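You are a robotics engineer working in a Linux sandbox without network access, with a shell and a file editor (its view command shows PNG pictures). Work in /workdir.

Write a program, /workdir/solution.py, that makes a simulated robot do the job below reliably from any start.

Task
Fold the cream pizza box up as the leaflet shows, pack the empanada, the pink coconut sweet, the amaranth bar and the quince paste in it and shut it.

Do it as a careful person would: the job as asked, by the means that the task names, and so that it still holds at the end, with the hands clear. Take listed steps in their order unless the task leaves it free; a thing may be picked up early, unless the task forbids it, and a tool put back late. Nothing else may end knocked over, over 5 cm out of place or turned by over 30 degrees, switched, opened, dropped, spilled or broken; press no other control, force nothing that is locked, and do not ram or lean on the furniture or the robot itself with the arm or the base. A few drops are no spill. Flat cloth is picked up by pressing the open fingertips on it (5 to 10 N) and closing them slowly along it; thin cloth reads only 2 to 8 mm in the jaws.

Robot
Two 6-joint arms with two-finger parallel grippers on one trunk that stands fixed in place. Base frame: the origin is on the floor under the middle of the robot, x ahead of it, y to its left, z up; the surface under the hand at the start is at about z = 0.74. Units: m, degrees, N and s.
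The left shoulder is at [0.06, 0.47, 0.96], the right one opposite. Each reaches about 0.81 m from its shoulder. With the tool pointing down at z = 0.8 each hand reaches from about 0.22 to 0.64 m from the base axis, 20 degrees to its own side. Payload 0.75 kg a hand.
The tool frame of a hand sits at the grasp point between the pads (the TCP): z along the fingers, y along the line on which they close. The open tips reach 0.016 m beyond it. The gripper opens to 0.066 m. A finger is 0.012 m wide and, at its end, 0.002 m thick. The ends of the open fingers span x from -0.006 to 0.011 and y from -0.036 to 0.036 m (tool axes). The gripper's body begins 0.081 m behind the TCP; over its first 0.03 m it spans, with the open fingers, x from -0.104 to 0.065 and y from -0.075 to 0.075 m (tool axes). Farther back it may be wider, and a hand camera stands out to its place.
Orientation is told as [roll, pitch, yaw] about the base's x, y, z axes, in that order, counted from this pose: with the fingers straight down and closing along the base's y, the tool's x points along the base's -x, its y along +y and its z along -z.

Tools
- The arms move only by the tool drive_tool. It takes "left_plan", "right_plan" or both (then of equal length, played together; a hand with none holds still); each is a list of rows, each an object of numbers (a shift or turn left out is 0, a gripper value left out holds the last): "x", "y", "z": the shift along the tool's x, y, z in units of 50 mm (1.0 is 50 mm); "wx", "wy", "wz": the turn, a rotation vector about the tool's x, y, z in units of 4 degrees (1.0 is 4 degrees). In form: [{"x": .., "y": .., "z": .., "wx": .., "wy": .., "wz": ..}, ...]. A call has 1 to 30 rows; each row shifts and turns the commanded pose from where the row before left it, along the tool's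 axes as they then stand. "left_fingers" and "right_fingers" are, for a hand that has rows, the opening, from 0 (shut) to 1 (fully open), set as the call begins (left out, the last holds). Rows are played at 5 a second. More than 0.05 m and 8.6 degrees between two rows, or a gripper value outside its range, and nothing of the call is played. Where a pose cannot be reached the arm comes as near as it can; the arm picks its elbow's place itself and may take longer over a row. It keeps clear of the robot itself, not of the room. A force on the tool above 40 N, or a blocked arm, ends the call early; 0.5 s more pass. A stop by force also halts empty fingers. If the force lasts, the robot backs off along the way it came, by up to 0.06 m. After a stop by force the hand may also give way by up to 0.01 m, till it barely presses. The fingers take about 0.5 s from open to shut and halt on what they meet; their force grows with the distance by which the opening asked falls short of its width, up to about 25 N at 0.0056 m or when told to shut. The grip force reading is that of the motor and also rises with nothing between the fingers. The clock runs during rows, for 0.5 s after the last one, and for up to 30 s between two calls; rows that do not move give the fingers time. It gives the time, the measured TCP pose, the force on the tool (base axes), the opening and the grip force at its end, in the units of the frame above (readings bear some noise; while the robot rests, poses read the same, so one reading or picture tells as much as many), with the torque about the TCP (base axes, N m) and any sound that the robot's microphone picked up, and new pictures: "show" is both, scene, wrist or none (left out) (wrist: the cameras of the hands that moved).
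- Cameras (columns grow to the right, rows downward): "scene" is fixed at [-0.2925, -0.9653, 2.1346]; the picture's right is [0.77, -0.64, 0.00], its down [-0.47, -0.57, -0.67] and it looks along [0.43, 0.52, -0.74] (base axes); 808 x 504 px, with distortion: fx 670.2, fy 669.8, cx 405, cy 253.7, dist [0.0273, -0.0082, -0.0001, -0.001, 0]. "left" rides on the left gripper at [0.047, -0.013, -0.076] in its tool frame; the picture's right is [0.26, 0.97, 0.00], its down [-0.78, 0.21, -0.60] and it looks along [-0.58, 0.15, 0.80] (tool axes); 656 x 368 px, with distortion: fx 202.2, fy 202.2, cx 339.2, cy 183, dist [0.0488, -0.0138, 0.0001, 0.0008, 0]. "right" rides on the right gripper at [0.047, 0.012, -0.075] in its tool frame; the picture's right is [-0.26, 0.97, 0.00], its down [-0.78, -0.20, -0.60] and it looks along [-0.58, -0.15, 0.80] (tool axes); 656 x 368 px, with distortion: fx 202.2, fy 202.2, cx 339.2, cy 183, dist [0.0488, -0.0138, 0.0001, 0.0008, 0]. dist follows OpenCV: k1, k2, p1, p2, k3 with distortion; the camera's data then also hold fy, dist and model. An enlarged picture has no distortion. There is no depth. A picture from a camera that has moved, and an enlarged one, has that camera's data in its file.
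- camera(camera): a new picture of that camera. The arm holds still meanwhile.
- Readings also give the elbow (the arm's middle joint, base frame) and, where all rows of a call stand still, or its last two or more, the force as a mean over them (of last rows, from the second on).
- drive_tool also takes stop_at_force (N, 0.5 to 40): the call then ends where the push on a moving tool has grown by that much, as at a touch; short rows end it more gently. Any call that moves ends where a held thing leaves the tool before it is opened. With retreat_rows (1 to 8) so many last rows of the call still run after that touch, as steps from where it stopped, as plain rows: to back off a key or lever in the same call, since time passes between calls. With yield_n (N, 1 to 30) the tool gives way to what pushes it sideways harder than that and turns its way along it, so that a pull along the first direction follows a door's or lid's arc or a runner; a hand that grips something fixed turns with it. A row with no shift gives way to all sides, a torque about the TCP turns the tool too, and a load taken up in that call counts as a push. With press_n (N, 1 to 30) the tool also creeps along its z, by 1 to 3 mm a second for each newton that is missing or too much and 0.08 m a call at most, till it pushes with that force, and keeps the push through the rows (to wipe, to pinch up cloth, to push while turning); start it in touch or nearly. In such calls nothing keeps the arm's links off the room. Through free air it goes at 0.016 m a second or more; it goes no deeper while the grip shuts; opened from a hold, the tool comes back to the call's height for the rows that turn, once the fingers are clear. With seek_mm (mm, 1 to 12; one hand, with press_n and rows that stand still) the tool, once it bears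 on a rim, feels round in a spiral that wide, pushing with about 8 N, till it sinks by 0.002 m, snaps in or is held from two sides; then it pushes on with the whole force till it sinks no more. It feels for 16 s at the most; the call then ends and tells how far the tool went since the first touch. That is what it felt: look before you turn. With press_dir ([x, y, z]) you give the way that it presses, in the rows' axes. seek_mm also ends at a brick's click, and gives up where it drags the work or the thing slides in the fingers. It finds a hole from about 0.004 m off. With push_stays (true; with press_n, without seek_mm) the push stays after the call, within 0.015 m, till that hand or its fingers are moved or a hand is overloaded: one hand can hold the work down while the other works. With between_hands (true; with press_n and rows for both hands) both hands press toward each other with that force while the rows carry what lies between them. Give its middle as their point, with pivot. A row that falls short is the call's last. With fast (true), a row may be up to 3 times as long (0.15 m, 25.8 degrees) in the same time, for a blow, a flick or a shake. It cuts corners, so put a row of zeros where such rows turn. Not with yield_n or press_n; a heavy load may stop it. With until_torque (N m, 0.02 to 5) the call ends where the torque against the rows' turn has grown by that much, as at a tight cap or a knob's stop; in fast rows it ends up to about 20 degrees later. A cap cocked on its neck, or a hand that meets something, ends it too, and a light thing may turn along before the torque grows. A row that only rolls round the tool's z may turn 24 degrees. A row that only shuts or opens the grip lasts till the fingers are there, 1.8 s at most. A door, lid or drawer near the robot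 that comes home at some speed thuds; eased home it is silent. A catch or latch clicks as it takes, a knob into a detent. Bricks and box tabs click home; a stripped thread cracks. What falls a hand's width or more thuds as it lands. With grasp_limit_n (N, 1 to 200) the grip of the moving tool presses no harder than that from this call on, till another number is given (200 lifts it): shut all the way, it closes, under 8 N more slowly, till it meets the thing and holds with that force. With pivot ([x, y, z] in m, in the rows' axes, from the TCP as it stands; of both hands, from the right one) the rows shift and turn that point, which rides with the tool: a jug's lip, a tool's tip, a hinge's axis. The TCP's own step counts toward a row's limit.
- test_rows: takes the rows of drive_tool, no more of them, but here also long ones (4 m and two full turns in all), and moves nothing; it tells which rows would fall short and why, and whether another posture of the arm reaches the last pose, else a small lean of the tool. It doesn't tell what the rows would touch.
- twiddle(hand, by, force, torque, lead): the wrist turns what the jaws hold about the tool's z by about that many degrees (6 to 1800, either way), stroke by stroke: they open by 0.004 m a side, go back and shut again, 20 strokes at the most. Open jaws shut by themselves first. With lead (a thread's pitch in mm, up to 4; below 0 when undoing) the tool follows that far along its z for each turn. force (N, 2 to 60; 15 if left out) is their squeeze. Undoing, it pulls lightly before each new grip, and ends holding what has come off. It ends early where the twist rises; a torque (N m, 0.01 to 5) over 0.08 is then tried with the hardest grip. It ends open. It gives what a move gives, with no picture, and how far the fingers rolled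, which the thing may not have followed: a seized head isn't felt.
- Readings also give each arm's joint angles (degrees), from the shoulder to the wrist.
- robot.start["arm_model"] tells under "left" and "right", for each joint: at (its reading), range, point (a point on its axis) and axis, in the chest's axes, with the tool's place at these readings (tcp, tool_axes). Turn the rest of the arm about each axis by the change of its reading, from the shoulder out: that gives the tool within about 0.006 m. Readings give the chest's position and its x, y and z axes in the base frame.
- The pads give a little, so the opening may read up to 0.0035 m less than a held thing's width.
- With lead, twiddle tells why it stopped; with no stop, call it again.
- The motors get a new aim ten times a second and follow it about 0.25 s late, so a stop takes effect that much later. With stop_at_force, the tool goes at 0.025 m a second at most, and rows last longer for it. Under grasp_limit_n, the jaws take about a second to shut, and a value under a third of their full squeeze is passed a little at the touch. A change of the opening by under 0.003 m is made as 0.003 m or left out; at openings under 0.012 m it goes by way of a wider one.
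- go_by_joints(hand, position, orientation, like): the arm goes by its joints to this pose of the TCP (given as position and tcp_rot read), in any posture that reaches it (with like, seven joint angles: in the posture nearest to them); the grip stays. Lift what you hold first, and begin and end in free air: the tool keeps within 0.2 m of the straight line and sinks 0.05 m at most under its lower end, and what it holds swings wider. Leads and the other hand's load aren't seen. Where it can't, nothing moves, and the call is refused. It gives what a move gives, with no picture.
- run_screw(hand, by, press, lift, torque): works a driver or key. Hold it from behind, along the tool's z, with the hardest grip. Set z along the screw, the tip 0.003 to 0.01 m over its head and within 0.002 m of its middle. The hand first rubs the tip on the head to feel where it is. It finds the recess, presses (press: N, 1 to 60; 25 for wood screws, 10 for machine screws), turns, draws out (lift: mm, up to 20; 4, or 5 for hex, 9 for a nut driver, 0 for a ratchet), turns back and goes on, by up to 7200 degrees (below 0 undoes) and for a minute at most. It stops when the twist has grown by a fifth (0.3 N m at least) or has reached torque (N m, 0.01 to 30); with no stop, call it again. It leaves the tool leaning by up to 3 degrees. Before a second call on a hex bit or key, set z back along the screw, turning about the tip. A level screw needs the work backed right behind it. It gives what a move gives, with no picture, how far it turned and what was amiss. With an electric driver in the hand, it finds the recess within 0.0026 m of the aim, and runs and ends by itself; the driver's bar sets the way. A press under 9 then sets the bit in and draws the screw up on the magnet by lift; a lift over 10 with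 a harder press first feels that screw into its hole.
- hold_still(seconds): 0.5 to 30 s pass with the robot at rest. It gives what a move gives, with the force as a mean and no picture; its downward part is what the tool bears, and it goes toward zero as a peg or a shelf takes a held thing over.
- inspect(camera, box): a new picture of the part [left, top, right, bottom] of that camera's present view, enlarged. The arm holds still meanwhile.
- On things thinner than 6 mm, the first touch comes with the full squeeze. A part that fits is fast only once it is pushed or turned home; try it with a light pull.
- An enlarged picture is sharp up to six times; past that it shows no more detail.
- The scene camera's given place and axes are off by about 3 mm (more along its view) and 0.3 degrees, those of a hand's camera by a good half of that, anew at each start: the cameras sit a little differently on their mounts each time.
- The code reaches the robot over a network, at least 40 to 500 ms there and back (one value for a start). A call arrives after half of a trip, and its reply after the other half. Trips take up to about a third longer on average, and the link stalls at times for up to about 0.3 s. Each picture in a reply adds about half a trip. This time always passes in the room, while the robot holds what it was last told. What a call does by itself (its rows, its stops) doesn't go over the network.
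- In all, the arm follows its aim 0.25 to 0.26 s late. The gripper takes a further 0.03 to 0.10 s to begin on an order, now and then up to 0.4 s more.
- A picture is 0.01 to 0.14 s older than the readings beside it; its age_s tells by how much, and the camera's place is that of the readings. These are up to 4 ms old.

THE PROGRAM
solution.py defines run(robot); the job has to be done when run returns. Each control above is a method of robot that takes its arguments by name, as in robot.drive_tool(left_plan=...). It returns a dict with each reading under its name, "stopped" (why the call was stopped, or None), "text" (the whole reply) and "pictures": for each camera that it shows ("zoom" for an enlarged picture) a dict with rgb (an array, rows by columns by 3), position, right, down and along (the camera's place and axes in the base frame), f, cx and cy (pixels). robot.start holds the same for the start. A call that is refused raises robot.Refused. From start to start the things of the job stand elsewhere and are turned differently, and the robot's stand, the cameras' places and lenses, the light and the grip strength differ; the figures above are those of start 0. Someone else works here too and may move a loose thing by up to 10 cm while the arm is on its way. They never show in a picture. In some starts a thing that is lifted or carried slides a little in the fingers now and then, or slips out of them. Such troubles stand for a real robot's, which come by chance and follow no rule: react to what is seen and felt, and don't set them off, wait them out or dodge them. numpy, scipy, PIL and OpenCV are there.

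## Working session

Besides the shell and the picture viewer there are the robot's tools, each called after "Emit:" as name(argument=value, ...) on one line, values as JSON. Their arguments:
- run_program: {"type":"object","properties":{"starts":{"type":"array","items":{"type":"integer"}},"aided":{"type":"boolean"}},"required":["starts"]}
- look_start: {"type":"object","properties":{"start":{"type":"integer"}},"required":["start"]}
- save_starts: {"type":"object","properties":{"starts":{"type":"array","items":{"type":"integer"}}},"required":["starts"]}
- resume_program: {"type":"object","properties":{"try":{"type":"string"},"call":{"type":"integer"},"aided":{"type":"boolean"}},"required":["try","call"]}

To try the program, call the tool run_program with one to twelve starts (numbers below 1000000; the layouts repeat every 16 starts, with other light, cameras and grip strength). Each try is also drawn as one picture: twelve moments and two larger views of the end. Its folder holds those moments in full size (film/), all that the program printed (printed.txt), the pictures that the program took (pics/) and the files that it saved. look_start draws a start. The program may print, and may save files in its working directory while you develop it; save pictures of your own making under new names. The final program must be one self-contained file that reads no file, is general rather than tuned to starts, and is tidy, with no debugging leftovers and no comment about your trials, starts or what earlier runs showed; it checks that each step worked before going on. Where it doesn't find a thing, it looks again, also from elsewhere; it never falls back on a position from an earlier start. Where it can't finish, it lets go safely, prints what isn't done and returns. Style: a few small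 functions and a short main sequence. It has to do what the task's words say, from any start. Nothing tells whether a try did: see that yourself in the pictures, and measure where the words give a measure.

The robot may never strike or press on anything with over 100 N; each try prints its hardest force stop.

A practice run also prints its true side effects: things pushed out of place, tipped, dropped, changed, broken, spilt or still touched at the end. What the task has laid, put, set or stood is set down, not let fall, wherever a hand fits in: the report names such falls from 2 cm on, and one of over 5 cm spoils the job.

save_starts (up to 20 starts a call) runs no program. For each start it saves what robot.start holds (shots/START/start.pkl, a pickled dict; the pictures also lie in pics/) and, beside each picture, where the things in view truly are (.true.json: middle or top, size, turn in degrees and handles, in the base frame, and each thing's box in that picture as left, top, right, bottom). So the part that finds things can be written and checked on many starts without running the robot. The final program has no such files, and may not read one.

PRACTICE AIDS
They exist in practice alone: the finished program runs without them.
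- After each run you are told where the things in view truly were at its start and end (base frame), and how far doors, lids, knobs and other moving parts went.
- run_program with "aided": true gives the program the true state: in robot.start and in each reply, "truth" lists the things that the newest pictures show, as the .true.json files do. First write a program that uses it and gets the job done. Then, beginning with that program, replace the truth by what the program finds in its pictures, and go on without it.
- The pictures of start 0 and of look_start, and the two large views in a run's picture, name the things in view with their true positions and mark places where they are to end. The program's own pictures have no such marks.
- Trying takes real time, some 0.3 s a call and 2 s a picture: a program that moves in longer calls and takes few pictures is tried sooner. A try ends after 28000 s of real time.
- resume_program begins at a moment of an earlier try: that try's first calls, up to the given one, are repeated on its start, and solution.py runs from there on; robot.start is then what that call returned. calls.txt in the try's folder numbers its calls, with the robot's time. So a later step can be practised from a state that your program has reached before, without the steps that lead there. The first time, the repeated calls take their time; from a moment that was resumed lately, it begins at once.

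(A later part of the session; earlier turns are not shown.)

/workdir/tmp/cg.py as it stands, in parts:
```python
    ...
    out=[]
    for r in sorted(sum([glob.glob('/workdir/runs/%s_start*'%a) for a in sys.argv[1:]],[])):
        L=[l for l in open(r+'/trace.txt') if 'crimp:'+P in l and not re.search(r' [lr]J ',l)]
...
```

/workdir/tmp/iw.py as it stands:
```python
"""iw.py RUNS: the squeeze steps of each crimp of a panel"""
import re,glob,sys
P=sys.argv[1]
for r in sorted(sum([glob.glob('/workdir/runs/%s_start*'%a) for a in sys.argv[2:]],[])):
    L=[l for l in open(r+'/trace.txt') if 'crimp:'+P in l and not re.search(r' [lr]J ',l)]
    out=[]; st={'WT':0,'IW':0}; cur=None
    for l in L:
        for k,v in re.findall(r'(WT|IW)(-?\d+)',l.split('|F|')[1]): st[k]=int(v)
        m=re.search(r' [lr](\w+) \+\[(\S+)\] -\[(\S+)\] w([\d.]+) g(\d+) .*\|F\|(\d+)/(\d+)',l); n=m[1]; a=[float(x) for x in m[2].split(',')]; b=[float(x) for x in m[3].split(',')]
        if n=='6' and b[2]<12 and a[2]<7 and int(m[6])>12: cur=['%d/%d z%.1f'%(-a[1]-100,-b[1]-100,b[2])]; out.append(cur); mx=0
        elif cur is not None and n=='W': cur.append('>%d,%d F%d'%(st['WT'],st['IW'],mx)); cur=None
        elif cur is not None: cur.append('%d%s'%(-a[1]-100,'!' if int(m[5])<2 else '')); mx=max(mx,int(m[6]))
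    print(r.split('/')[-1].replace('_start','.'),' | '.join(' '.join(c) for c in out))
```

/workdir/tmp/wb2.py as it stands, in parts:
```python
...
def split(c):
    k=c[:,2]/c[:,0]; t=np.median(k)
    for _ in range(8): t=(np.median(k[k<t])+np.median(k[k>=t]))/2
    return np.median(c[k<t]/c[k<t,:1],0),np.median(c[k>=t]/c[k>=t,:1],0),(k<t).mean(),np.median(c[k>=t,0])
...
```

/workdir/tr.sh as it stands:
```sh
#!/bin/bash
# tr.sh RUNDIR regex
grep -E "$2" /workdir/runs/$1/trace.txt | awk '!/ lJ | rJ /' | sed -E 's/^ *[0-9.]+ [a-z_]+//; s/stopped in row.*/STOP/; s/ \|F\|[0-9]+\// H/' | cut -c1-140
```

```bash
cd /workdir && echo old; python3 fv3.py - 124 1 074 075 078 | cut -c1-150 | awk '{print $1,$2,$3,$7,$8,$9,$10,$(NF-3),$(NF-2),$(NF-1),$NF}'; for w in 1.12 1.18; do echo W=$w; W=$w python3 fv3.py tmp/v2.py 124 1 074 075 078; done
```

```text
old
amar hover 37 p15 0.30 med 0.58 miss 5 fool 12
amar hover0 38 p15 0.01 med 0.37 miss 16 fool 19
amar packed 64 p15 0.19 med 0.52 miss 16 fool 1
empa hover 34 p15 0.78 med 0.87 miss 0 fool 0
empa hover0 34 p15 0.55 med 0.77 miss 3 fool 0
empa packed 65 p15 0.71 med 0.85 miss 5 fool 0
pink hover 36 p15 0.20 med 0.41 miss 25 fool 0
pink hover0 36 p15 0.19 med 0.34 miss 25 fool 0
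pink packed 64 p15 0.49 med 0.71 miss 16 fool 1
quin hover 33 p15 0.87 med 0.89 miss 0 fool 0
quin hover0 32 p15 0.85 med 0.87 miss 0 fool 0
quin packed 69 p15 0.44 med 0.90 miss 16 fool 0
W=1.12
amar hover 37 true 0.45(74.24:134) 0.53(78.89:101) p15 0.57 med 0.69 | false 0.47(75.67:115) 0.43(78.98:099) err 2.8 miss 0 fool 1
amar hover0 38 true 0.01(78.90:097) 0.28(75.66:096) p15 0.45 med 0.67 | false 0.54(78.96:115) 0.38(74.55:093) err 4.0 miss 1 fool 2
amar packed 64 true 0.31(75.74:114) 0.34(75.67:119) p15 0.57 med 0.79 | false 0.26(78.98:118) 0.23(78.92:109) err 2.0 miss 0 fool 0
empa hover 34 true 0.59(78.96:097) 0.84(78.92:099) p15 0.86 med 0.88 | false 0.41(78.93:107) 0.17(78.92:099) err 2.8 miss 0 fool 0
empa hover0 34 true 0.46(78.96:096) 0.68(78.94:095) p15 0.74 med 0.84 | false 0.33(78.92:098) 0.27(75.73:092) err 6.2 miss 0 fool 0
empa packed 65 true 0.76(78.89:119) 0.81(75.67:113) p15 0.85 med 0.86 | false 0.38(78.92:103) 0.30(75.65:094) err 4.5 miss 0 fool 0
pink hover 36 true 0.45(75.73:105) 0.45(75.74:101) p15 0.62 med 0.88 | false 0.30(78.87:106) 0.27(75.71:112) err 4.0 miss 4 fool 0
pink hover0 36 true 0.29(78.87:105) 0.33(75.71:111) p15 0.59 med 0.87 | false 0.60(78.96:159) 0.57(78.96:147) err 4.5 miss 4 fool 2
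pink packed 64 true 0.55(78.92:115) 0.56(75.65:106) p15 0.74 med 0.85 | false 0.65(74.58:102) 0.59(78.89:121) err 2.8 miss 0 fool 1
quin hover 33 true 0.84(74.63:139) 0.86(75.69:115) p15 0.88 med 0.90 | false 0.38(75.74:107) 0.34(78.90:110) err 2.8 miss 0 fool 0
quin hover0 32 true 0.80(78.86:117) 0.82(78.90:109) p15 0.84 med 0.87 | false 0.53(75.66:108) 0.42(78.98:110) err 4.5 miss 0 fool 0
quin packed 69 true 0.00(78.89:122) 0.26(75.64:138) p15 0.56 med 0.89 | false 0.47(78.92:121) 0.00(75.74:116) err 8.9 miss 11 fool 0
W=1.18
amar hover 37 true 0.44(74.24:134) 0.45(75.73:099) p15 0.53 med 0.64 | false 0.39(75.67:115) 0.32(78.98:099) err 2.8 miss 0 fool 0
amar hover0 38 true 0.00(78.90:097) 0.23(74.52:092) p15 0.39 med 0.56 | false 0.36(78.96:115) 0.35(74.55:093) err 4.5 miss 2 fool 3
amar packed 64 true 0.30(75.74:114) 0.31(75.67:119) p15 0.56 med 0.79 | false 0.19(75.65:115) 0.19(78.98:118) err 2.0 miss 0 fool 0
empa hover 34 true 0.59(78.96:097) 0.84(78.92:099) p15 0.86 med 0.88 | false 0.41(78.93:107) 0.17(78.92:099) err 2.8 miss 0 fool 0
empa hover0 34 true 0.46(78.96:096) 0.68(78.94:095) p15 0.74 med 0.84 | false 0.33(78.92:098) 0.27(75.73:092) err 6.2 miss 0 fool 0
empa packed 65 true 0.76(78.89:119) 0.81(75.67:113) p15 0.85 med 0.86 | false 0.38(78.92:103) 0.30(75.65:094) err 4.5 miss 0 fool 0
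pink hover 36 true 0.45(75.73:105) 0.45(75.74:101) p15 0.61 med 0.85 | false 0.30(78.87:106) 0.27(75.71:112) err 4.0 miss 4 fool 0
pink hover0 36 true 0.29(78.87:105) 0.33(75.71:111) p15 0.58 med 0.86 | false 0.59(78.96:159) 0.57(78.96:147) err 4.5 miss 4 fool 2
pink packed 64 true 0.55(78.92:115) 0.56(75.65:106) p15 0.75 med 0.86 | false 0.64(74.58:102) 0.59(78.89:121) err 2.8 miss 1 fool 1
quin hover 33 true 0.85(74.63:139) 0.86(75.69:115) p15 0.88 med 0.90 | false 0.38(75.74:107) 0.34(78.90:110) err 2.8 miss 0 fool 0
quin hover0 32 true 0.80(78.86:117) 0.82(78.90:109) p15 0.84 med 0.87 | false 0.53(75.66:108) 0.42(78.98:110) err 4.5 miss 0 fool 0
quin packed 69 true 0.00(78.89:122) 0.26(75.64:138) p15 0.56 med 0.89 | false 0.47(78.92:121) 0.00(75.74:116) err 8.9 miss 11 fool 0
```

```bash
cd /workdir && ./tr.sh 078_start91 'roll_front' | sed -n 7,34p; echo; ./tr.sh 078_start93 'crimp:IW' | head -12; echo;  ./tr.sh 078_start98 'crimp:SL' | head -14; python3 tmp/iw.py IW 078 | cut -c1-200
```

```text
:1033 r6 +[53,-42,81.9] -[52,-91,37.1] w66.1 g0 F[-10,-10,0] H25 FW87 SL77 FL89 SR78 FR89 
:1035 r1 +[52,-50,71.2] -[52,-95,34.4] w58.5 g0 F[-6,-8,4] H24 FW79 WT1 IW83 FL86 FR86 
:1035 r1 +[53,-55,64.8] -[52,-99,33.3] w53.6 g9 F[-12,-11,3] H24 FW72 WT-1 IW98 FL85 FR85 
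:1040 r3 +[52,-54,62.7] -[52,-97,33.9] w52.4 g19 F[-14,-14,4] H24 FW74 WT-4 IW100 FL87 FR87 
:1040 r7 +[52,-52,51.4] -[52,-98,36.5] w47.9 g17 F[-12,-13,5] H24 WT-2 IW111 SL84 SR84 
:1040 r5 +[52,-52,40.0] -[52,-96,33.6] w44.8 g19 F[-9,-11,7] H23 FW78 IW123 SL89 FL89 SR89 FR89 
:1040 r3 +[53,-52,34.6] -[52,-96,32.4] w44.5 g18 F[-9,-10,11] H24 FW79 WT-1 IW124 
:1040 r3 +[50,-53,20.9] -[50,-94,20.7] w41.4 g21 F[-10,-10,8] H23 FW80 WT2 IW123 SL90 SR90 
:1040 r2 +[50,-52,20.6] -[50,-94,20.4] w41.4 g20 F[10,10,3] H23  
:1040 r2 +[50,-53,20.7] -[50,-94,20.5] w41.0 g20 F[-1,-0,-3] H22  box383,11,-1 
:1040 r2 +[50,-52,20.5] -[50,-93,20.1] w41.0 g19 F[18,23,-2] H21  
:1042 r7 +[50,-52,20.2] -[51,-93,19.2] w40.7 g19 F[16,23,1] H21  box381,9,-2 
:1040 r6 +[49,-51,21.3] -[51,-92,16.1] w41.4 g20 F[16,25,-5] H19  box377,5,-4 
:1040 r4 +[50,-52,19.5] -[51,-93,18.5] w40.7 g19 F[-16,-14,-2] H22 WT0 
:1040 r3 +[50,-53,15.8] -[52,-93,16.0] w40.7 g18 F[-15,-14,2] H19 FW82 IW125 
:1040 r3 +[51,-52,15.3] -[51,-92,16.0] w39.9 g18 F[-2,0,3] H21 FW83 IW126 box379,6,-3 
:1040 r2 +[51,-53,15.4] -[51,-92,16.1] w39.5 g21 F[-3,-2,-1] H20  
:1040 r2 +[51,-52,15.4] -[52,-92,15.6] w39.1 g20 F[18,23,-7] H20  
:1042 r7 +[51,-52,14.4] -[52,-91,14.2] w38.8 g19 F[9,17,3] H20 IW128 
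:1040 r6 +[49,-50,14.8] -[52,-90,10.2] w40.3 g14 F[15,24,-10] H18  box374,2,-6 
:1040 r4 +[50,-51,16.4] -[52,-90,15.6] w39.1 g18 F[-16,-10,-3] H20 BW1 
:1040 r3 +[50,-53,11.6] -[53,-91,12.0] w38.0 g20 F[-14,-11,-1] H18 FW85 IW129 BW0 box377,3,-5 
:1040 r3 +[51,-53,11.1] -[53,-90,12.0] w37.2 g19 F[-17,-18,-2] H20  box379,4,-3 
:1040 r2 +[51,-53,11.9] -[53,-90,12.9] w37.2 g19 F[-17,-19,-4] H24 IW130 
:1040 r2 +[51,-53,10.6] -[53,-90,11.1] w37.2 g19 F[18,25,-8] H19  
:1042 r7 +[52,-53,9.9] -[53,-90,10.0] w36.9 g18 F[11,17,-0] H19 WT2 
:732 r16 +[-6,-99,120.2] -[-6,-156,86.9] w66.1 g0 F[-9,-9,1] H24  
:736 r1 +[-3,-102,104.1] -[-3,-159,70.8] w66.1 g0 F[3,2,4] H23  

:IW:732 r14 +[-1,-129,85.9] -[-0,-195,82.5] w66.0 g0 F[-6,-6,3] H11  
:IW:736 r3 +[-2,-131,14.6] -[-2,-197,11.3] w66.0 g0 F[1,2,4] H12  
:IW:894 r3 +[-3,-132,5.0] -[-2,-198,2.0] w66.0 g0 F[-5,-5,8] H9  
:IW:895 r1 +[-2,-132,4.9] -[-2,-198,2.0] w66.0 g0 F[2,0,23] H10  
:IW:898 r6 +[-2,-134,4.5] -[-2,-196,1.9] w62.3 g9 F[-7,-12,21] H10  
:IW:898 r4 +[-2,-134,4.7] -[-2,-189,13.7] w55.7 g10 F[-9,-16,22] H10 WT6 IW6 
:IW:898 r4 +[-2,-134,4.9] -[-2,-185,24.9] w55.0 g10 F[-10,-19,24] H10 WT12 IW14 
:IW:898 r4 +[-2,-134,4.8] -[-2,-168,27.4] w41.4 g0 F[-5,-11,19] H12 WT0 IW4 
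:IW:901 r9 +[-2,-133,4.9] -[-2,-168,27.9] w41.6 g0 F[-2,-4,12] H12  
:IW:904 r4 +[-2,-134,4.7] -[-3,-188,23.3] w57.6 g0 F[7,6,7] H13  
:IW:905 r2 +[-2,-133,5.5] -[-3,-192,26.3] w62.7 g0 F[0,-1,-7] H12  
:IW:908 r5 +[-3,-126,51.9] -[-3,-188,73.0] w65.6 g0 F[-1,-1,-6] H12  

:SL:732 l8 +[-71,33,82.2] -[-136,32,79.0] w65.8 g0 F[8,-12,-5] H4  
:SL:736 l3 +[-70,32,11.8] -[-136,32,8.4] w65.8 g0 F[3,-4,4] H4  
:SL:894 l3 +[-71,34,3.1] -[-137,34,0.1] w66.0 g0 F[-4,8,14] H5  
:SL:895 l1 +[-71,34,3.0] -[-137,34,0.1] w65.5 g0 F[1,1,22] H3  
:SL:898 l6 +[-71,34,2.8] -[-134,34,0.0] w62.8 g9 F[-13,12,29] H5  box404,138,2 
:SL:898 l4 +[-72,34,3.4] -[-127,34,14.6] w56.8 g9 F[-14,12,24] H5 SL16 
:SL:898 l4 +[-71,34,3.9] -[-121,33,28.2] w55.2 g10 F[-15,11,23] H4 SL34 
:SL:904 l3 +[-73,34,6.7] -[-128,34,33.5] w61.0 g0 F[-11,9,3] H3 SL11 box407,137,2 STOP
078.86 33/90 z1.5 33 37 37 36 34! 31! 26! 104! 105! 28! 28! 29! 29! | 29/89 z2.5 29 36 38 38 33! 34! 32! 22! 102! 103!
078.87 35/90 z2.0 35 38 38 38 37! 30! 24! 105! 105! 29! 30! 30! 30! | 30/88 z2.7 31 34 36 36 34! 34! 30! 22! 104! 105! 25! 28! 30! 30! | 30/85 z3.7 30 31 31! 31! 30! 31! 29! 19! 98! 98!
078.88 34/94 z2.3 35 35 34 37 35! 33! 25! 106! 106! 28! 29! 30! 30! | 30/90 z2.9 30 30 31 34 34! 34! 33! 23! 102! 104!
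078.89 34/91 z1.9 34 33 33 38 37! 33! 28! 107! 108! 29! 30! 31! 31! | 31/89 z3.3 31 30 30 35 33! 34! 32! 23! 102! 103!
078.90 32/90 z1.3 31 31 31 38 38! 35! 25! 107! 107! 28! 29! 28! 28! | 29/89 z2.0 28 28 30 32 33! 33! 33! 21! 102! 103!
078.91 37/90 z2.0 37 38 38 38 38! 33! 25! 104! 105! 30! 30! 32! 32! | 31/89 z2.9 31 36 38 38 34! 34! 33! 24! 102! 103! 26! 26! 29! 29! | 30/84 z3.3 30 29 30! 30! 30! 30! 30! 21! 100! 100!
078.92 32/90 z1.3 31 31 31 38 35! 33! 25! 103! 104! 27! 29! 30! 30! | 30/89 z2.7 30 30 30 35 33! 33! 32! 22! 100! 101!
078.93 34/96 z1.9 34 34 34! 33! 34! 33! 26! 106! 107! 30! 32! 32! 32 39 29! 30! 30! 31! | 31/90 z2.3 31 31 30 33 34! 33! 23! 105! 105! 27! 29! 30! 30! | 30/88 z3.0 30 30 30 33 34! 34! 31! 20! 101! 102
078.94 33/96 z1.9 33 33 32 35 36! 31! 26! 107! 108! 31! 32! 32! 32! | 32/89 z2.4 31 32 33 36 36! 36! 33! 24! 104! 104! 27! 27! 28! 28! | 30/85 z3.5 30 31 32! 32! 32! 33! 32! 22! 101! 102!
078.95 31/89 z1.8 31 31 31 35 35! 33! 25! 104! 105! 26! 29! 30! 30! | 30/88 z2.7 30 30 31 32 32! 32! 30! 22! 100! 101!
078.96 31/93 z2.0 32 31 31 34 35! 31! 25! 105! 106! 29! 30! 30! 30! | 31/90 z2.6 31 31 32 37 36! 37! 32! 24! 104! 105!
078.98 33/91 z1.6 33 32 32 36 38! 35! 26! 105! 106! 28! 30! 29! 30! | 30/89 z2.2 30 31 32 38 37! 37! 34! 24! 103! 104! 104! 25! 27! 27! 27! | 28/85 z3.1 29 31 32 32! 32! 32! 30! 19! 98! 99! 100!
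```

```bash
cd /workdir && cat > tmp/rl.py <<'E'
"""rl.py RUNS: first steps of the roll: outer tip v, inner tip v/z, grip, FW, IW, other hand's force"""
import re,glob,sys
for r in sorted(sum([glob.glob('/workdir/runs/%s_start*'%a) for a in sys.argv[1:]],[])):
    st={'FW':0,'IW':0,'WT':0}; out=[]; on=False
    for l in open(r+'/trace.txt'):
        for k,v in re.findall(r'(FW|IW|WT)(-?\d+)',l.split('|F|')[-1]): st[k]=int(v)
        if 'roll_front' not in l or re.search(r' [lr]J ',l): continue
        m=re.search(r' r(\w+) \+\[(\S+)\] -\[(\S+)\] w([\d.]+) g(\d+) .*\|F\|(\d+)/(\d+)',l); a=[float(x) for x in m[2].split(',')]; b=[float(x) for x in m[3].split(',')]
        if a[0]>45 and a[2]>75: on=True
        if on and len(out)<6: out.append('%d,%d/%d,%d g%s F%d I%d'%(-b[1],b[2],-a[1],a[2],m[5],st['FW'],st['IW']))
    print(r.split('/')[-1].replace('_start','.'),' | '.join(out))
E
python3 tmp/rl.py 078 075 | cut -c1-200; ./tr.sh 078_start93 'crimp:IW' | sed -n 13,22p; ./tr.sh 078_start87 'crimp:IW' | sed -n 3,10p;  ./tr.sh 078_start98 'crimp:SR' | tail -9; grep -n "force" runs/078_start98/calls.txt | head -3
```

```text
075.64 91,40/43,85 g2 F85 I87 | 95,39/58,63 g0 F81 I90 | 93,43/54,56 g2 F87 I95 | 89,46/52,52 g7 F90 I99 | 97,17/64,19 g2 F90 I133 | 94,17/67,17 g3 F90 I132
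075.65 90,40/42,85 g0 F88 I88 | 95,40/58,64 g1 F82 I88 | 95,40/55,54 g1 F86 I98 | 98,27/62,32 g1 F90 I128 | 96,26/63,28 g2 F90 I128 | 92,22/64,22 g2 F90 I128
075.66 89,42/41,86 g0 F90 I88 | 94,40/57,65 g1 F82 I88 | 93,39/54,53 g1 F86 I100 | 97,27/60,32 g1 F90 I127 | 95,27/62,28 g2 F90 I127 | 92,22/64,22 g2 F90 I127
075.67 90,38/42,83 g0 F88 I88 | 93,40/57,64 g0 F84 I86 | 93,42/54,55 g1 F88 I95 | 89,44/52,51 g4 F90 I100 | 96,28/63,29 g2 F90 I125 | 94,17/66,17 g3 F90 I126
075.68 90,40/41,85 g0 F89 I73 | 93,39/57,64 g0 F84 I87 | 93,40/54,53 g1 F88 I98 | 98,28/62,33 g0 F90 I128 | 95,26/63,28 g2 F90 I128 | 93,22/66,23 g2 F90 I128
075.69 88,40/40,85 g0 F90 I88 | 93,40/56,65 g1 F84 I86 | 92,41/53,55 g1 F89 I94 | 89,44/52,51 g5 F90 I99 | 95,23/62,25 g3 F90 I126 | 94,18/66,18 g3 F90 I126
075.70 91,37/42,82 g0 F87 I74 | 93,39/56,63 g1 F84 I87 | 92,40/53,53 g1 F89 I96 | 92,36/56,42 g3 F89 I110 | 91,35/58,38 g2 F89 I112 | 89,32/61,34 g8 F89 I115
075.71 89,40/41,85 g0 F90 I89 | 93,39/56,64 g0 F84 I88 | 92,41/53,54 g2 F89 I97 | 98,26/63,31 g1 F90 I131 | 96,25/63,26 g2 F90 I131 | 92,21/64,21 g2 F90 I130
075.72 89,40/41,85 g0 F90 I84 | 92,40/55,64 g0 F86 I84 | 92,43/52,57 g2 F90 I91 | 89,45/52,52 g3 F90 I97 | 93,30/60,33 g3 F90 I118 | 90,25/62,26 g4 F90 I118
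075.73 91,40/43,85 g0 F87 I72 | 95,41/58,65 g0 F82 I86 | 94,42/55,56 g1 F87 I95 | 93,34/58,40 g2 F90 I118 | 94,30/61,32 g3 F90 I121 | 91,24/63,25 g3 F90 I121
075.74 90,42/42,87 g1 F88 I74 | 95,42/58,66 g0 F82 I85 | 95,41/56,54 g1 F85 I98 | 100,25/63,30 g1 F90 I134 | 97,25/64,26 g2 F90 I134 | 93,22/65,23 g3 F90 I134
075.75 91,38/42,83 g0 F87 I74 | 94,40/57,64 g0 F83 I88 | 92,44/53,57 g2 F89 I91 | 89,46/53,52 g3 F91 I96 | 92,38/58,41 g3 F90 I109 | 89,36/60,38 g15 F90 I114
078.86 90,40/41,85 g0 F89 I88 | 94,34/49,70 g1 F80 I88 | 94,34/52,64 g1 F82 I89 | 92,37/55,61 g1 F85 I90 | 92,40/52,54 g1 F90 I95 | 95,31/59,37 g2 F90 I119
078.87 91,34/43,78 g1 F86 I88 | 95,33/49,70 g1 F79 I88 | 94,34/52,64 g0 F81 I88 | 92,37/55,61 g1 F85 I88 | 91,41/52,54 g1 F90 I95 | 92,36/55,42 g2 F90 I110
078.88 90,42/42,87 g0 F89 I90 | 95,37/50,73 g1 F81 I90 | 95,35/53,67 g1 F80 I90 | 94,37/57,61 g1 F84 I90 | 92,40/53,53 g2 F90 I97 | 92,35/56,41 g2 F90 I111
078.89 90,37/41,82 g0 F88 I86 | 94,35/49,71 g1 F82 I86 | 94,35/53,65 g0 F82 I88 | 93,37/56,61 g0 F84 I91 | 91,41/51,54 g1 F90 I94 | 89,40/53,45 g1 F90 I105
078.90 89,39/41,84 g1 F89 I88 | 94,35/49,72 g1 F82 I88 | 94,35/52,65 g0 F82 I88 | 92,37/55,61 g1 F86 I88 | 91,41/52,54 g0 F91 I94 | 91,38/55,44 g2 F91 I108
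078.91 91,37/42,81 g0 F87 I73 | 95,34/50,71 g0 F79 I83 | 99,33/55,64 g9 F72 I98 | 97,33/54,62 g19 F74 I100 | 98,36/52,51 g17 F74 I111 | 96,33/52,40 g19 F78 I123
078.92 91,38/42,83 g0 F88 I90 | 93,38/48,75 g1 F85 I90 | 95,36/54,66 g0 F80 I90 | 93,37/56,62 g1 F84 I90 | 91,40/52,53 g1 F90 I96 | 91,39/54,45 g3 F90 I105
078.93 91,39/43,83 g0 F88 I72 | 96,36/50,73 g3 F79 I79 | 100,35/56,67 g10 F72 I92 | 103,33/61,60 g31 F66 I109 | 101,34/57,48 g29 F70 I120 | 101,34/56,40 g28 F73 I121
078.94 93,35/44,80 g0 F83 I89 | 97,33/52,69 g1 F75 I89 | 96,34/54,65 g0 F77 I92 | 94,37/57,61 g1 F82 I92 | 92,41/53,55 g2 F89 I95 | 88,44/51,51 g5 F91 I100
078.95 89,39/40,84 g0 F89 I73 | 93,36/48,73 g0 F83 I79 | 94,35/51,66 g1 F81 I88 | 91,37/55,61 g1 F86 I89 | 92,40/53,53 g1 F90 I97 | 94,33/58,38 g1 F90 I116
078.96 90,40/42,84 g1 F90 I88 | 96,35/50,72 g0 F81 I88 | 95,35/53,65 g1 F81 I90 | 93,37/57,61 g2 F85 I91 | 92,41/53,55 g1 F91 I95 | 94,36/57,42 g2 F91 I111
078.98 91,44/43,88 g0 F86 I73 | 97,38/52,75 g1 F78 I78 | 100,36/56,68 g9 F72 I92 | 104,34/62,61 g25 F65 I109 | 101,36/57,50 g31 F70 I120 | 102,36/56,42 g30 F71 I122
:IW:910 r4 +[-3,-206,73.4] -[-3,-268,94.5] w65.6 g0 F[7,10,-4] H11  
:IW:743 r1 +[-3,-207,73.4] -[-3,-269,94.5] w65.6 g0 F[8,11,-3] H11  
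:IW:732 r6 +[-2,-130,86.0] -[-1,-196,81.7] w65.6 g0 F[6,10,-4] H11  
:IW:736 r3 +[-2,-132,13.3] -[-2,-197,9.2] w65.6 g0 F[2,2,4] H11  
:IW:894 r3 +[-2,-132,6.1] -[-2,-198,2.2] w66.0 g1 F[-9,-7,16] H8  
:IW:895 r1 +[-2,-132,6.1] -[-2,-198,2.2] w66.0 g2 F[-3,1,31] H9  
:IW:898 r6 +[-2,-139,4.7] -[-2,-198,1.6] w59.0 g2 F[2,2,5] H5  STOP
:IW:732 r14 +[-0,-129,85.7] -[0,-195,82.7] w65.6 g0 F[-6,-9,3] H13  
:IW:736 r3 +[-1,-130,15.4] -[-1,-195,12.7] w65.6 g0 F[2,3,4] H13  
:IW:894 r3 +[-1,-130,4.6] -[-1,-196,2.0] w65.3 g0 F[-6,-5,10] H12  
:IW:894 r3 +[-1,-131,4.9] -[-2,-197,2.1] w65.9 g0 F[-4,-3,8] H13  
:IW:895 r1 +[-1,-131,4.8] -[-2,-197,2.0] w65.9 g0 F[4,5,19] H12  
:IW:898 r6 +[-1,-135,4.5] -[-2,-190,2.0] w54.7 g11 F[-5,-10,21] H14  
:IW:898 r4 +[-1,-135,4.6] -[-2,-188,12.9] w54.3 g10 F[-6,-12,20] H14 WT6 IW6 
:IW:898 r4 +[-1,-138,5.1] -[-2,-185,23.3] w50.0 g9 F[-6,-17,21] H15 WT12 IW13 
:IW:898 r4 +[-1,-138,5.2] -[-2,-178,32.5] w48.8 g12 F[-10,-22,23] H15 WT9 IW31 
:IW:901 r9 +[-1,-138,5.3] -[-2,-178,32.9] w48.6 g12 F[-10,-20,18] H15  
:IW:904 r4 +[-0,-137,4.8] -[-1,-191,23.4] w56.6 g0 F[6,5,10] H16 WT1 IW12 
:SR:895 l1 +[133,55,0.3] -[68,54,3.2] w65.5 g0 F[-2,2,21] H8  
:SR:898 l6 +[131,54,0.4] -[71,55,3.2] w60.0 g9 F[19,-11,16] H8  box409,139,1 
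:SR:898 l4 +[129,55,14.7] -[71,55,3.5] w59.1 g10 F[16,-9,17] H7 SR17 box406,139,2 
:SR:898 l4 +[122,55,28.3] -[71,55,3.6] w57.3 g10 F[11,-10,21] H7 SR35 
:SR:904 l3 +[132,54,18.2] -[74,55,3.4] w59.8 g0 F[-13,8,8] H6 SR12 
:SR:905 l2 +[136,54,22.0] -[75,54,6.6] w62.8 g0 F[2,-1,-7] H6  
:SR:908 l5 +[136,51,65.5] -[72,52,49.3] w65.8 g0 F[-0,1,-9] H5  
:SR:910 l4 +[57,52,90.0] -[-7,53,73.7] w65.8 g0 F[11,-10,-3] H5  
:SR:743 l1 +[55,52,90.3] -[-8,53,74.0] w65.8 g0 F[10,-10,-4] H4  
```

```bash
cd /workdir && cat > tmp/iw2.py <<'E'
"""iw2.py RUNS: per IW crimp: peak WT,IW / rest IW / highest force"""
import re,glob,sys
for r in sorted(sum([glob.glob('/workdir/runs/%s_start*'%a) for a in sys.argv[1:]],[])):
    st={'WT':0,'IW':0}; out=[]; pk=None
    for l in open(r+'/trace.txt'):
        for k,v in re.findall(r'(WT|IW)(-?\d+)',l.split('|F|')[-1]): st[k]=int(v)
        if 'crimp:IW' not in l: continue
        m=re.search(r' r(\w+) \+\[(\S+)\] -\[(\S+)\] w([\d.]+) g(\d+) .*\|F\|(\d+)/(\d+)',l)
        if not m: continue
        z=float(m[2].split(',')[2])
        if z<8:
            pk=pk or [0,0,0]
            if st['IW']>pk[1]: pk[:2]=st['WT'],st['IW']
            pk[2]=max(pk[2],int(m[6]))
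        elif pk and z>40: out.append('%d,%d/%d F%d'%(*pk[:2],st['IW'],pk[2])); pk=None
    print(r.split('/')[-1].replace('_start','.'),' | '.join(out))
E
python3 tmp/iw2.py 074 075 078; grep -h "STOP\|MISHAP" runs/07[45]_*/log.txt | grep -v "held thing" | cut -c1-120
```

```text
074.24 8,38/16 F36 | 2,67/34 F32
074.48 8,40/17 F38 | 4,62/31 F37
074.52 8,41/17 F34 | 4,63/29 F32
074.54 10,35/13 F34 | 5,58/22 F32 | 4,64/32 F31
074.55 7,42/18 F35 | 2,70/36 F29
074.57 8,40/17 F37 | 2,65/34 F34
074.58 8,42/18 F35 | 2,69/35 F33
074.61 14,14/6 F27 | 7,47/22 F32 | 7,67/35 F27
074.63 6,39/17 F33 | 2,65/35 F34
075.64 12,34/12 F39 | 9,45/21 F32
075.65 8,36/14 F33 | 4,63/32 F26
075.66 9,38/16 F30 | 3,65/28 F33
075.67 8,37/16 F38 | 3,63/28 F34
075.68 6,39/16 F38 | 3,62/31 F34
075.69 9,36/14 F36 | 4,60/26 F29
075.70 9,38/15 F32 | 3,62/26 F36
075.71 8,39/16 F37 | 4,64/32 F32
075.72 7,41/17 F38 | 3,65/34 F35
075.73 8,38/16 F36 | 3,63/28 F33
075.74 8,39/17 F29 | 2,65/31 F32
075.75 9,39/16 F29 | 2,66/34 F36
078.86 10,31/11 F35 | 4,50/24 F36
078.87 9,31/12 F33 | 9,48/22 F36 | 8,62/32 F31
078.88 11,31/11 F36 | 4,53/26 F34
078.89 14,29/12 F31 | 5,51/25 F34
078.90 14,30/12 F32 | 5,53/26 F33
078.91 9,31/12 F36 | 4,49/24 F37 | 10,64/33 F29
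078.92 10,31/12 F33 | 6,50/24 F33
078.93 12,14/4 F32 | 0,4/4 F31 | 9,40/16 F31 | 2,60/30 F31
078.94 11,30/11 F35 | 8,48/23 F27 | 8,62/27 F31
078.95 10,32/13 F35 | 4,55/27 F33
078.96 11,33/13 F34 | 5,52/25 F35
078.98 12,30/11 F34 | 6,47/22 F34 | 8,61/31 F33
  STOP level_front stopped in row 3 (right hand): the force on the tool passed its limit 
MISHAP the right hand met something play:259<move:250<level_front:1066<press_front:1052<fold_front:1433 FW89 WT91 IW88 S
MISHAP the left hand cannot reach there joints:163<travel:275<approach:720<sweep:908<bend:1379<fold_lid_panels:1456 FW89
  STOP level_front stopped in row 3 (right hand): the force on the tool passed its limit 
MISHAP the right hand met something play:259<move:250<level_front:1066<press_front:1052<fold_front:1433 FW90 WT90 IW89 S
  STOP level_front stopped in row 3 (right hand): the force on the tool passed its limit 
MISHAP the right hand met something play:259<move:250<level_front:1066<press_front:1052<fold_front:1433 FW90 WT92 IW87 S
MISHAP the box is not where it was inspect:734<sweep:928<bend:1379<fold_lid_panels:1455 FW89 WT90 IW89 LF11 SL90 FL90 BL
  STOP press_front stopped in row 3 (left hand): the force on the tool passed its limit a
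MISHAP the left hand met something play:259<move:250<press_front:1047<fold_front:1433 FW90 WT80 IW100 SL89 FL90 BL62 SR8
MISHAP the left side does not stay folded bend:1380<fold_sides:1407 SL12 SR24
MISHAP the right hand cannot reach there joints:163<move:239<crimp:897<bend:1393<fold_front_ears:1433 WT6 IW48 SL76 FL-1
  STOP crimp:IW stopped in row 1 (right hand): the force on the tool passed its limit 
MISHAP the right hand was stopped play:259<move:250<crimp:903<bend:1393<fold_front_ears:1433 IW16 SL77 FL-6 BL65 SR76 FR
  STOP level_front stopped in row 2 (right hand): the force on the tool passed its limit 
MISHAP the right hand was stopped play:259<move:250<level_front:1074<press_front:1065<fold_front:1448 FW90 WT78 IW101 SL
```

```bash
cd /workdir && wc -l src/* && cat src/1_base.py src/2_arm.py
```

```text
  101 src/1_base.py
  187 src/2_arm.py
   59 src/3_view.py
  257 src/4_box.py
  153 src/5_look.py
  430 src/6_fold.py
  205 src/7_food.py
  175 src/8_main.py
  159 src/dev.py
   10 src/x_crimp.py
   22 src/x_drag.py
   27 src/x_hold.py
   11 src/x_seat.py
   21 src/x_slip.py
    1 src/x_stop.py
 1818 total
"""Fold the pizza box as its leaflet shows, pack the four sweets in it and shut it.

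Lengths are in mm and angles in degrees. A place on the box is (u, v, z): u across it, v from the
front wall toward the lid, z up from the table. The hand cameras first calibrate the arms on the flat
blank and then follow the box and its creases with a model of its panels.
"""
import re
from collections import namedtuple
from contextlib import suppress
from copy import deepcopy

import cv2
import numpy as np
from scipy.optimize import least_squares
from scipy.spatial.transform import Rotation

X, Y, Z = np.eye(3)
DOWN = np.diag([-1.0, 1.0, -1.0])
TIP = np.array([3.0, 0.0, 16.0])
TABLE = 740.0


class Mishap(Exception):
    """A step did not work out."""


def require(condition, otherwise):
    if not condition:
        raise Mishap(otherwise)


# ---------------------------------------------------------------- poses

def pose(p=(0, 0, 0), R=np.eye(3)):
    T = np.eye(4)
    T[:3, :3], T[:3, 3] = R, p
    return T


def turn(axis, angle=1.0):
    return cv2.Rodrigues(np.radians(np.asarray(axis, float) * angle))[0]


def about(point, axis, angle):
    R = turn(axis, angle)
    return pose(point - R @ point, R)


def rotation(R):
    return np.degrees(Rotation.from_matrix(R).as_rotvec())


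def twist(x):
    return pose(x[:3], turn(x[3:6]))


def untwist(T):
    return np.r_[T[:3, 3], rotation(T[:3, :3])]


def inv(T):
    return pose(-T[:3, :3].T @ T[:3, 3], T[:3, :3].T)


def apply(T, points):
    return np.asarray(points) @ T[:3, :3].T + T[:3, 3]


def blend(A, B, share):
    return A @ twist(share * untwist(inv(A) @ B))


def gap(A, B):
    """Distance and angle between two poses."""
    return np.linalg.norm(untwist(inv(A) @ B).reshape(2, 3), axis=1)


def up(T, height):
    return pose([0, 0, height]) @ T


def on_table(x, y, yaw=0.0):
    return pose([x, y, TABLE], turn(Z, yaw))


def heading(T):
    return np.degrees(np.arctan2(T[1, 0], T[0, 0]))


def cs(angle):
    return np.array([np.cos(np.radians(angle)), np.sin(np.radians(angle))])


def bearing(d):
    return np.degrees(np.arctan2(d[1], d[0]))


def unit(v):
    return v / np.maximum(np.linalg.norm(v, axis=-1, keepdims=True), 1e-9)


# ---------------------------------------------------------------- arms

class Arm:
    """One arm, with its calibration. Poses are where the tool truly is, not where it is read."""

    FRICTION = np.array([0.14, 0.47, 0.47, 0.14, 0.24, 0.15])
    FRICTION_PER_NM = np.array([0, 0.085, 0, 0, 0, 0])
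    SAG = np.array([0, -0.1, -0.1, 0, 0, 0])
    SAG_PER_NM = np.array([0, -0.17, -0.05, -0.3, -0.1, 0])
    GIVE_PER_NM = np.array([0.6, 0.23, 0.25, 1.5, 1.0, 1.5])

    def __init__(self, robot, hand):
        self.robot, self.hand, self.other = robot, hand, None
        self.side = 1 if hand == 'left' else -1
        model, chest = robot.start['arm_model'][hand], np.array(robot.start['chest position'])
        self.used = [i for i, (low, high) in enumerate(model['range']) if high > low]
        self.q0, self.axes = np.array(model['at'])[self.used], unit(np.array(model['axis'])[self.used])
        self.low, self.high = np.array(model['range'])[self.used].T
        self.pivots = 1000 * (np.array(model['point'])[self.used] + chest)
        self.tool = pose(1000 * (model['tcp'] + chest), Rotation.from_matrix(np.array(model['tool_axes']).T).as_matrix())
        self.offsets, self.base, self.mount, self.calibrated = np.zeros(6), np.eye(4), np.eye(4), False
        self.gains = np.ones(3)
        self.read(robot.start)
        self.aim, self.sent, self.way, self.heard = self.q, None, np.zeros(6), ''

    def chain(self, q):
        """The tool's pose, and each joint's place and axis."""
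        T, pivots, axes = np.eye(4), [], []
        for pivot, axis, angle in zip(self.pivots, self.axes, q - self.q0):
            pivots.append(apply(T, pivot))
            axes.append(T[:3, :3] @ axis)
            T = T @ about(pivot, axis, angle)
        return T @ self.tool, np.array(pivots), np.array(axes)

    def fk(self, q):
        return self.chain(q)[0]

    def jacobian(self, q):
        T, pivots, axes = self.chain(q)
        return T, np.vstack([np.cross(axes, T[:3, 3] - pivots).T / 1000, axes.T])

    def ik(self, goal, q):
        for _ in range(40):
            T, J = self.jacobian(q)
            error = np.r_[(goal[:3, 3] - T[:3, 3]) / 1000, np.radians(rotation(goal[:3, :3] @ T[:3, :3].T))]
            if np.abs(error).max() < 1e-6:
                break
            step = np.degrees(np.linalg.solve(J.T @ J + 1e-6 * np.eye(6), J.T @ error))
            q = np.clip(q + step * min(1, 17 / np.abs(step).max()), self.low, self.high)
        return q

    def true(self, q):
        return self.base @ self.fk(q + self.offsets)

    def joints(self, T, near=None):
        """Joint readings for a pose, by default in the usual elbow-up posture."""
        if near is None:
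            toward = bearing(T[:2, 3] - self.pivots[1, :2])
            spin = (self.side * (heading(-T) - toward) + 180) % 360 - 180
            near = np.array([-self.side * toward, 30, 70, 0, 80, spin])
        q = self.ik(inv(self.base) @ T, near + self.offsets) - self.offsets
        require(gap(self.true(q), T)[0] < 1, f'the {self.hand} hand cannot reach there')
        return q

    @property
    def T(self):
        return self.true(self.q)

    @property
    def goal(self):
        return self.true(self.aim)

    def tip(self, finger):
        """Where the tip of the finger on the tool's +y (1) or -y (-1) side is."""
        return apply(self.T, TIP + [0, finger * self.width / 2, 0])

    def read(self, reply):
        get = lambda name: np.array(reply[f'{self.hand}_{name}'])
        T = pose(1000 * get('position'), Rotation.from_euler('xyz', get('tcp_rot'), degrees=True).as_matrix() @ DOWN)
        self.q = self.ik(T, get('joint angles')[self.used])
        self.width, self.grip = 1000 * float(get('grip_width')), float(get('grasp_force'))

    def call(self, control, **arguments):
        """Use one of the robot's controls; tell why it was stopped, if it was. A stop resets both hands' commands."""
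        try:
            reply = getattr(self.robot, control)(**arguments)
        except self.robot.Refused as refusal:
            self.sent = None
            raise Mishap(f'a move of the {self.hand} hand was refused') from refusal
        self.read(reply)
        self.other.read(reply)
        self.heard += ' '.join(re.findall('heard.*', reply['text']))
        stopped = reply['stopped'] or ''.join(re.findall('out of reach', reply['text']))
        if stopped:
            self.sent = self.other.sent = None
        return stopped

    def send(self, T):
        """Set the commanded pose outright."""
        like = np.zeros(7)
        like[self.used] = self.ik(T, self.q)
        angles = Rotation.from_matrix(T[:3, :3] @ DOWN).as_euler('xyz', degrees=True)
        self.sent = None
        for _ in range(4):
            if not self.call('go_by_joints', hand=self.hand, position=(T[:3, 3] / 1000).tolist(),
                             orientation=angles.tolist(), like=like.tolist()):
                self.sent = T
                return
        raise Mishap(f'the {self.hand} hand is blocked')

    def torques(self, q):
        """What the arm's own weight asks of each joint, in N m."""
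        T, pivots, axes = self.chain(q)
        centres = np.vstack([(pivots[1:5] + pivots[2:]) / 2, apply(T, [-15, 0, -110])])
        weights = np.outer([0.8, 0.4, 0.4, 0.2, 0.7], -9.81 * Z)
        return np.array([np.cross(centres - pivots[j], weights)[max(j - 1, 0):].sum(0) @ axes[j] for j in range(6)]) / 1000

    def lead(self, q, push):
        """The command that brings the soft joints to q, pushing with a force there."""
        self.way = np.clip(self.way + (q - self.aim) / 0.06, -1, 1)
        self.aim, torques = q, self.torques(q)
        ahead = self.way * (self.FRICTION + self.FRICTION_PER_NM * np.abs(torques))
        if push is not None:
            J = self.jacobian(q)[1]
            upward = np.linalg.lstsq(J.T, ahead / self.GIVE_PER_NM, rcond=None)[0][2]
            ahead = ahead + self.GIVE_PER_NM * (J[:3].T @ (push - 0.6 * upward * Z))
        return self.fk(q + ahead + self.SAG + self.SAG_PER_NM * torques)

    def move(self, path, step=25, rate=6, grip=None, limit=None, push=None, rest=0):
        """Pass through the poses in rows of at most step mm and rate degrees, then rest for some rows."""
        if self.sent is None:
            self.aim, self.way = self.q, np.zeros(6)
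            self.send(self.lead(self.q, None))
        last, aim, joints = self.goal, self.aim, []
        for goal in path if isinstance(path, list) else [path]:
            count = max(1, int(np.ceil((gap(last, goal) / [step, rate]).max() - 1e-6)))
            for i in range(count):
                aim = self.joints(blend(last, goal, (i + 1) / count), aim)
                joints.append(aim)
            last = goal
        commands = [self.sent]
        for q in joints:
            start, T = commands[-1], self.lead(q, push)
            count = int(np.ceil(max(1, *gap(start, T) / [48, 8.3])))
            commands += [blend(start, T, (i + 1) / count) for i in range(count)]
        options = {} if grip is None else {f'{self.hand}_fingers': float(np.clip(grip / 66, 0, 1))}
        if limit is not None:
            options['grasp_limit_n'] = limit
        self.play(commands[1:] + commands[-1:] * rest, options)

    def play(self, commands, options):
        while commands:
            batch = commands[:30]
            steps = [untwist(inv(A) @ B) / [50, 50, 50, 4, 4, 4] for A, B in zip([self.sent] + batch, batch)]
            rows = [dict(zip(('x', 'y', 'z', 'wx', 'wy', 'wz'), step.tolist())) for step in steps]
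            others = self.other.sent
            stopped = self.call('drive_tool', **{f'{self.hand}_plan': rows}, **options)
            require(not stopped or 'left the tool' in stopped, f'the {self.hand} hand was stopped')
            self.sent = batch[-1]
            if stopped:
                row = re.search(r'row (\d+)', stopped)
                batch = batch[:max(int(row[1]), 1)] if row else batch
                if others is not None:
                    self.other.send(others)
                self.send(batch[-1])
            commands = commands[len(batch):]

    def travel(self, T, height=120, **options):
        """Rise till the tool is that high over the table, cross over and come down to T."""
        if gap(self.T, self.goal)[0] > 12:
            self.sent, self.aim = None, self.q
        start, end = (up(P, max(TABLE + height - P[2, 3], 0)) for P in (self.goal, T))
        first = self.joints(start, self.aim)
        last = self.joints(end)
        if start[2, 3] > self.goal[2, 3] + 1 and options:
            self.move(start)
        count = int(np.ceil(max(np.abs(last - first).max() / 10, 1)))
        self.move([self.true(q) for q in np.linspace(first, last, count + 1)] + [T], step=30, rate=7, **options)

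    def wait(self, seconds):
        require(not self.call('hold_still', seconds=seconds), 'a hand is pressing too hard')

    def view(self):
        picture = self.robot.camera(camera=self.hand)['pictures'][self.hand]
        return View(picture, self.gains, self.T @ inv(self.fk(self.q)), self.mount)
```

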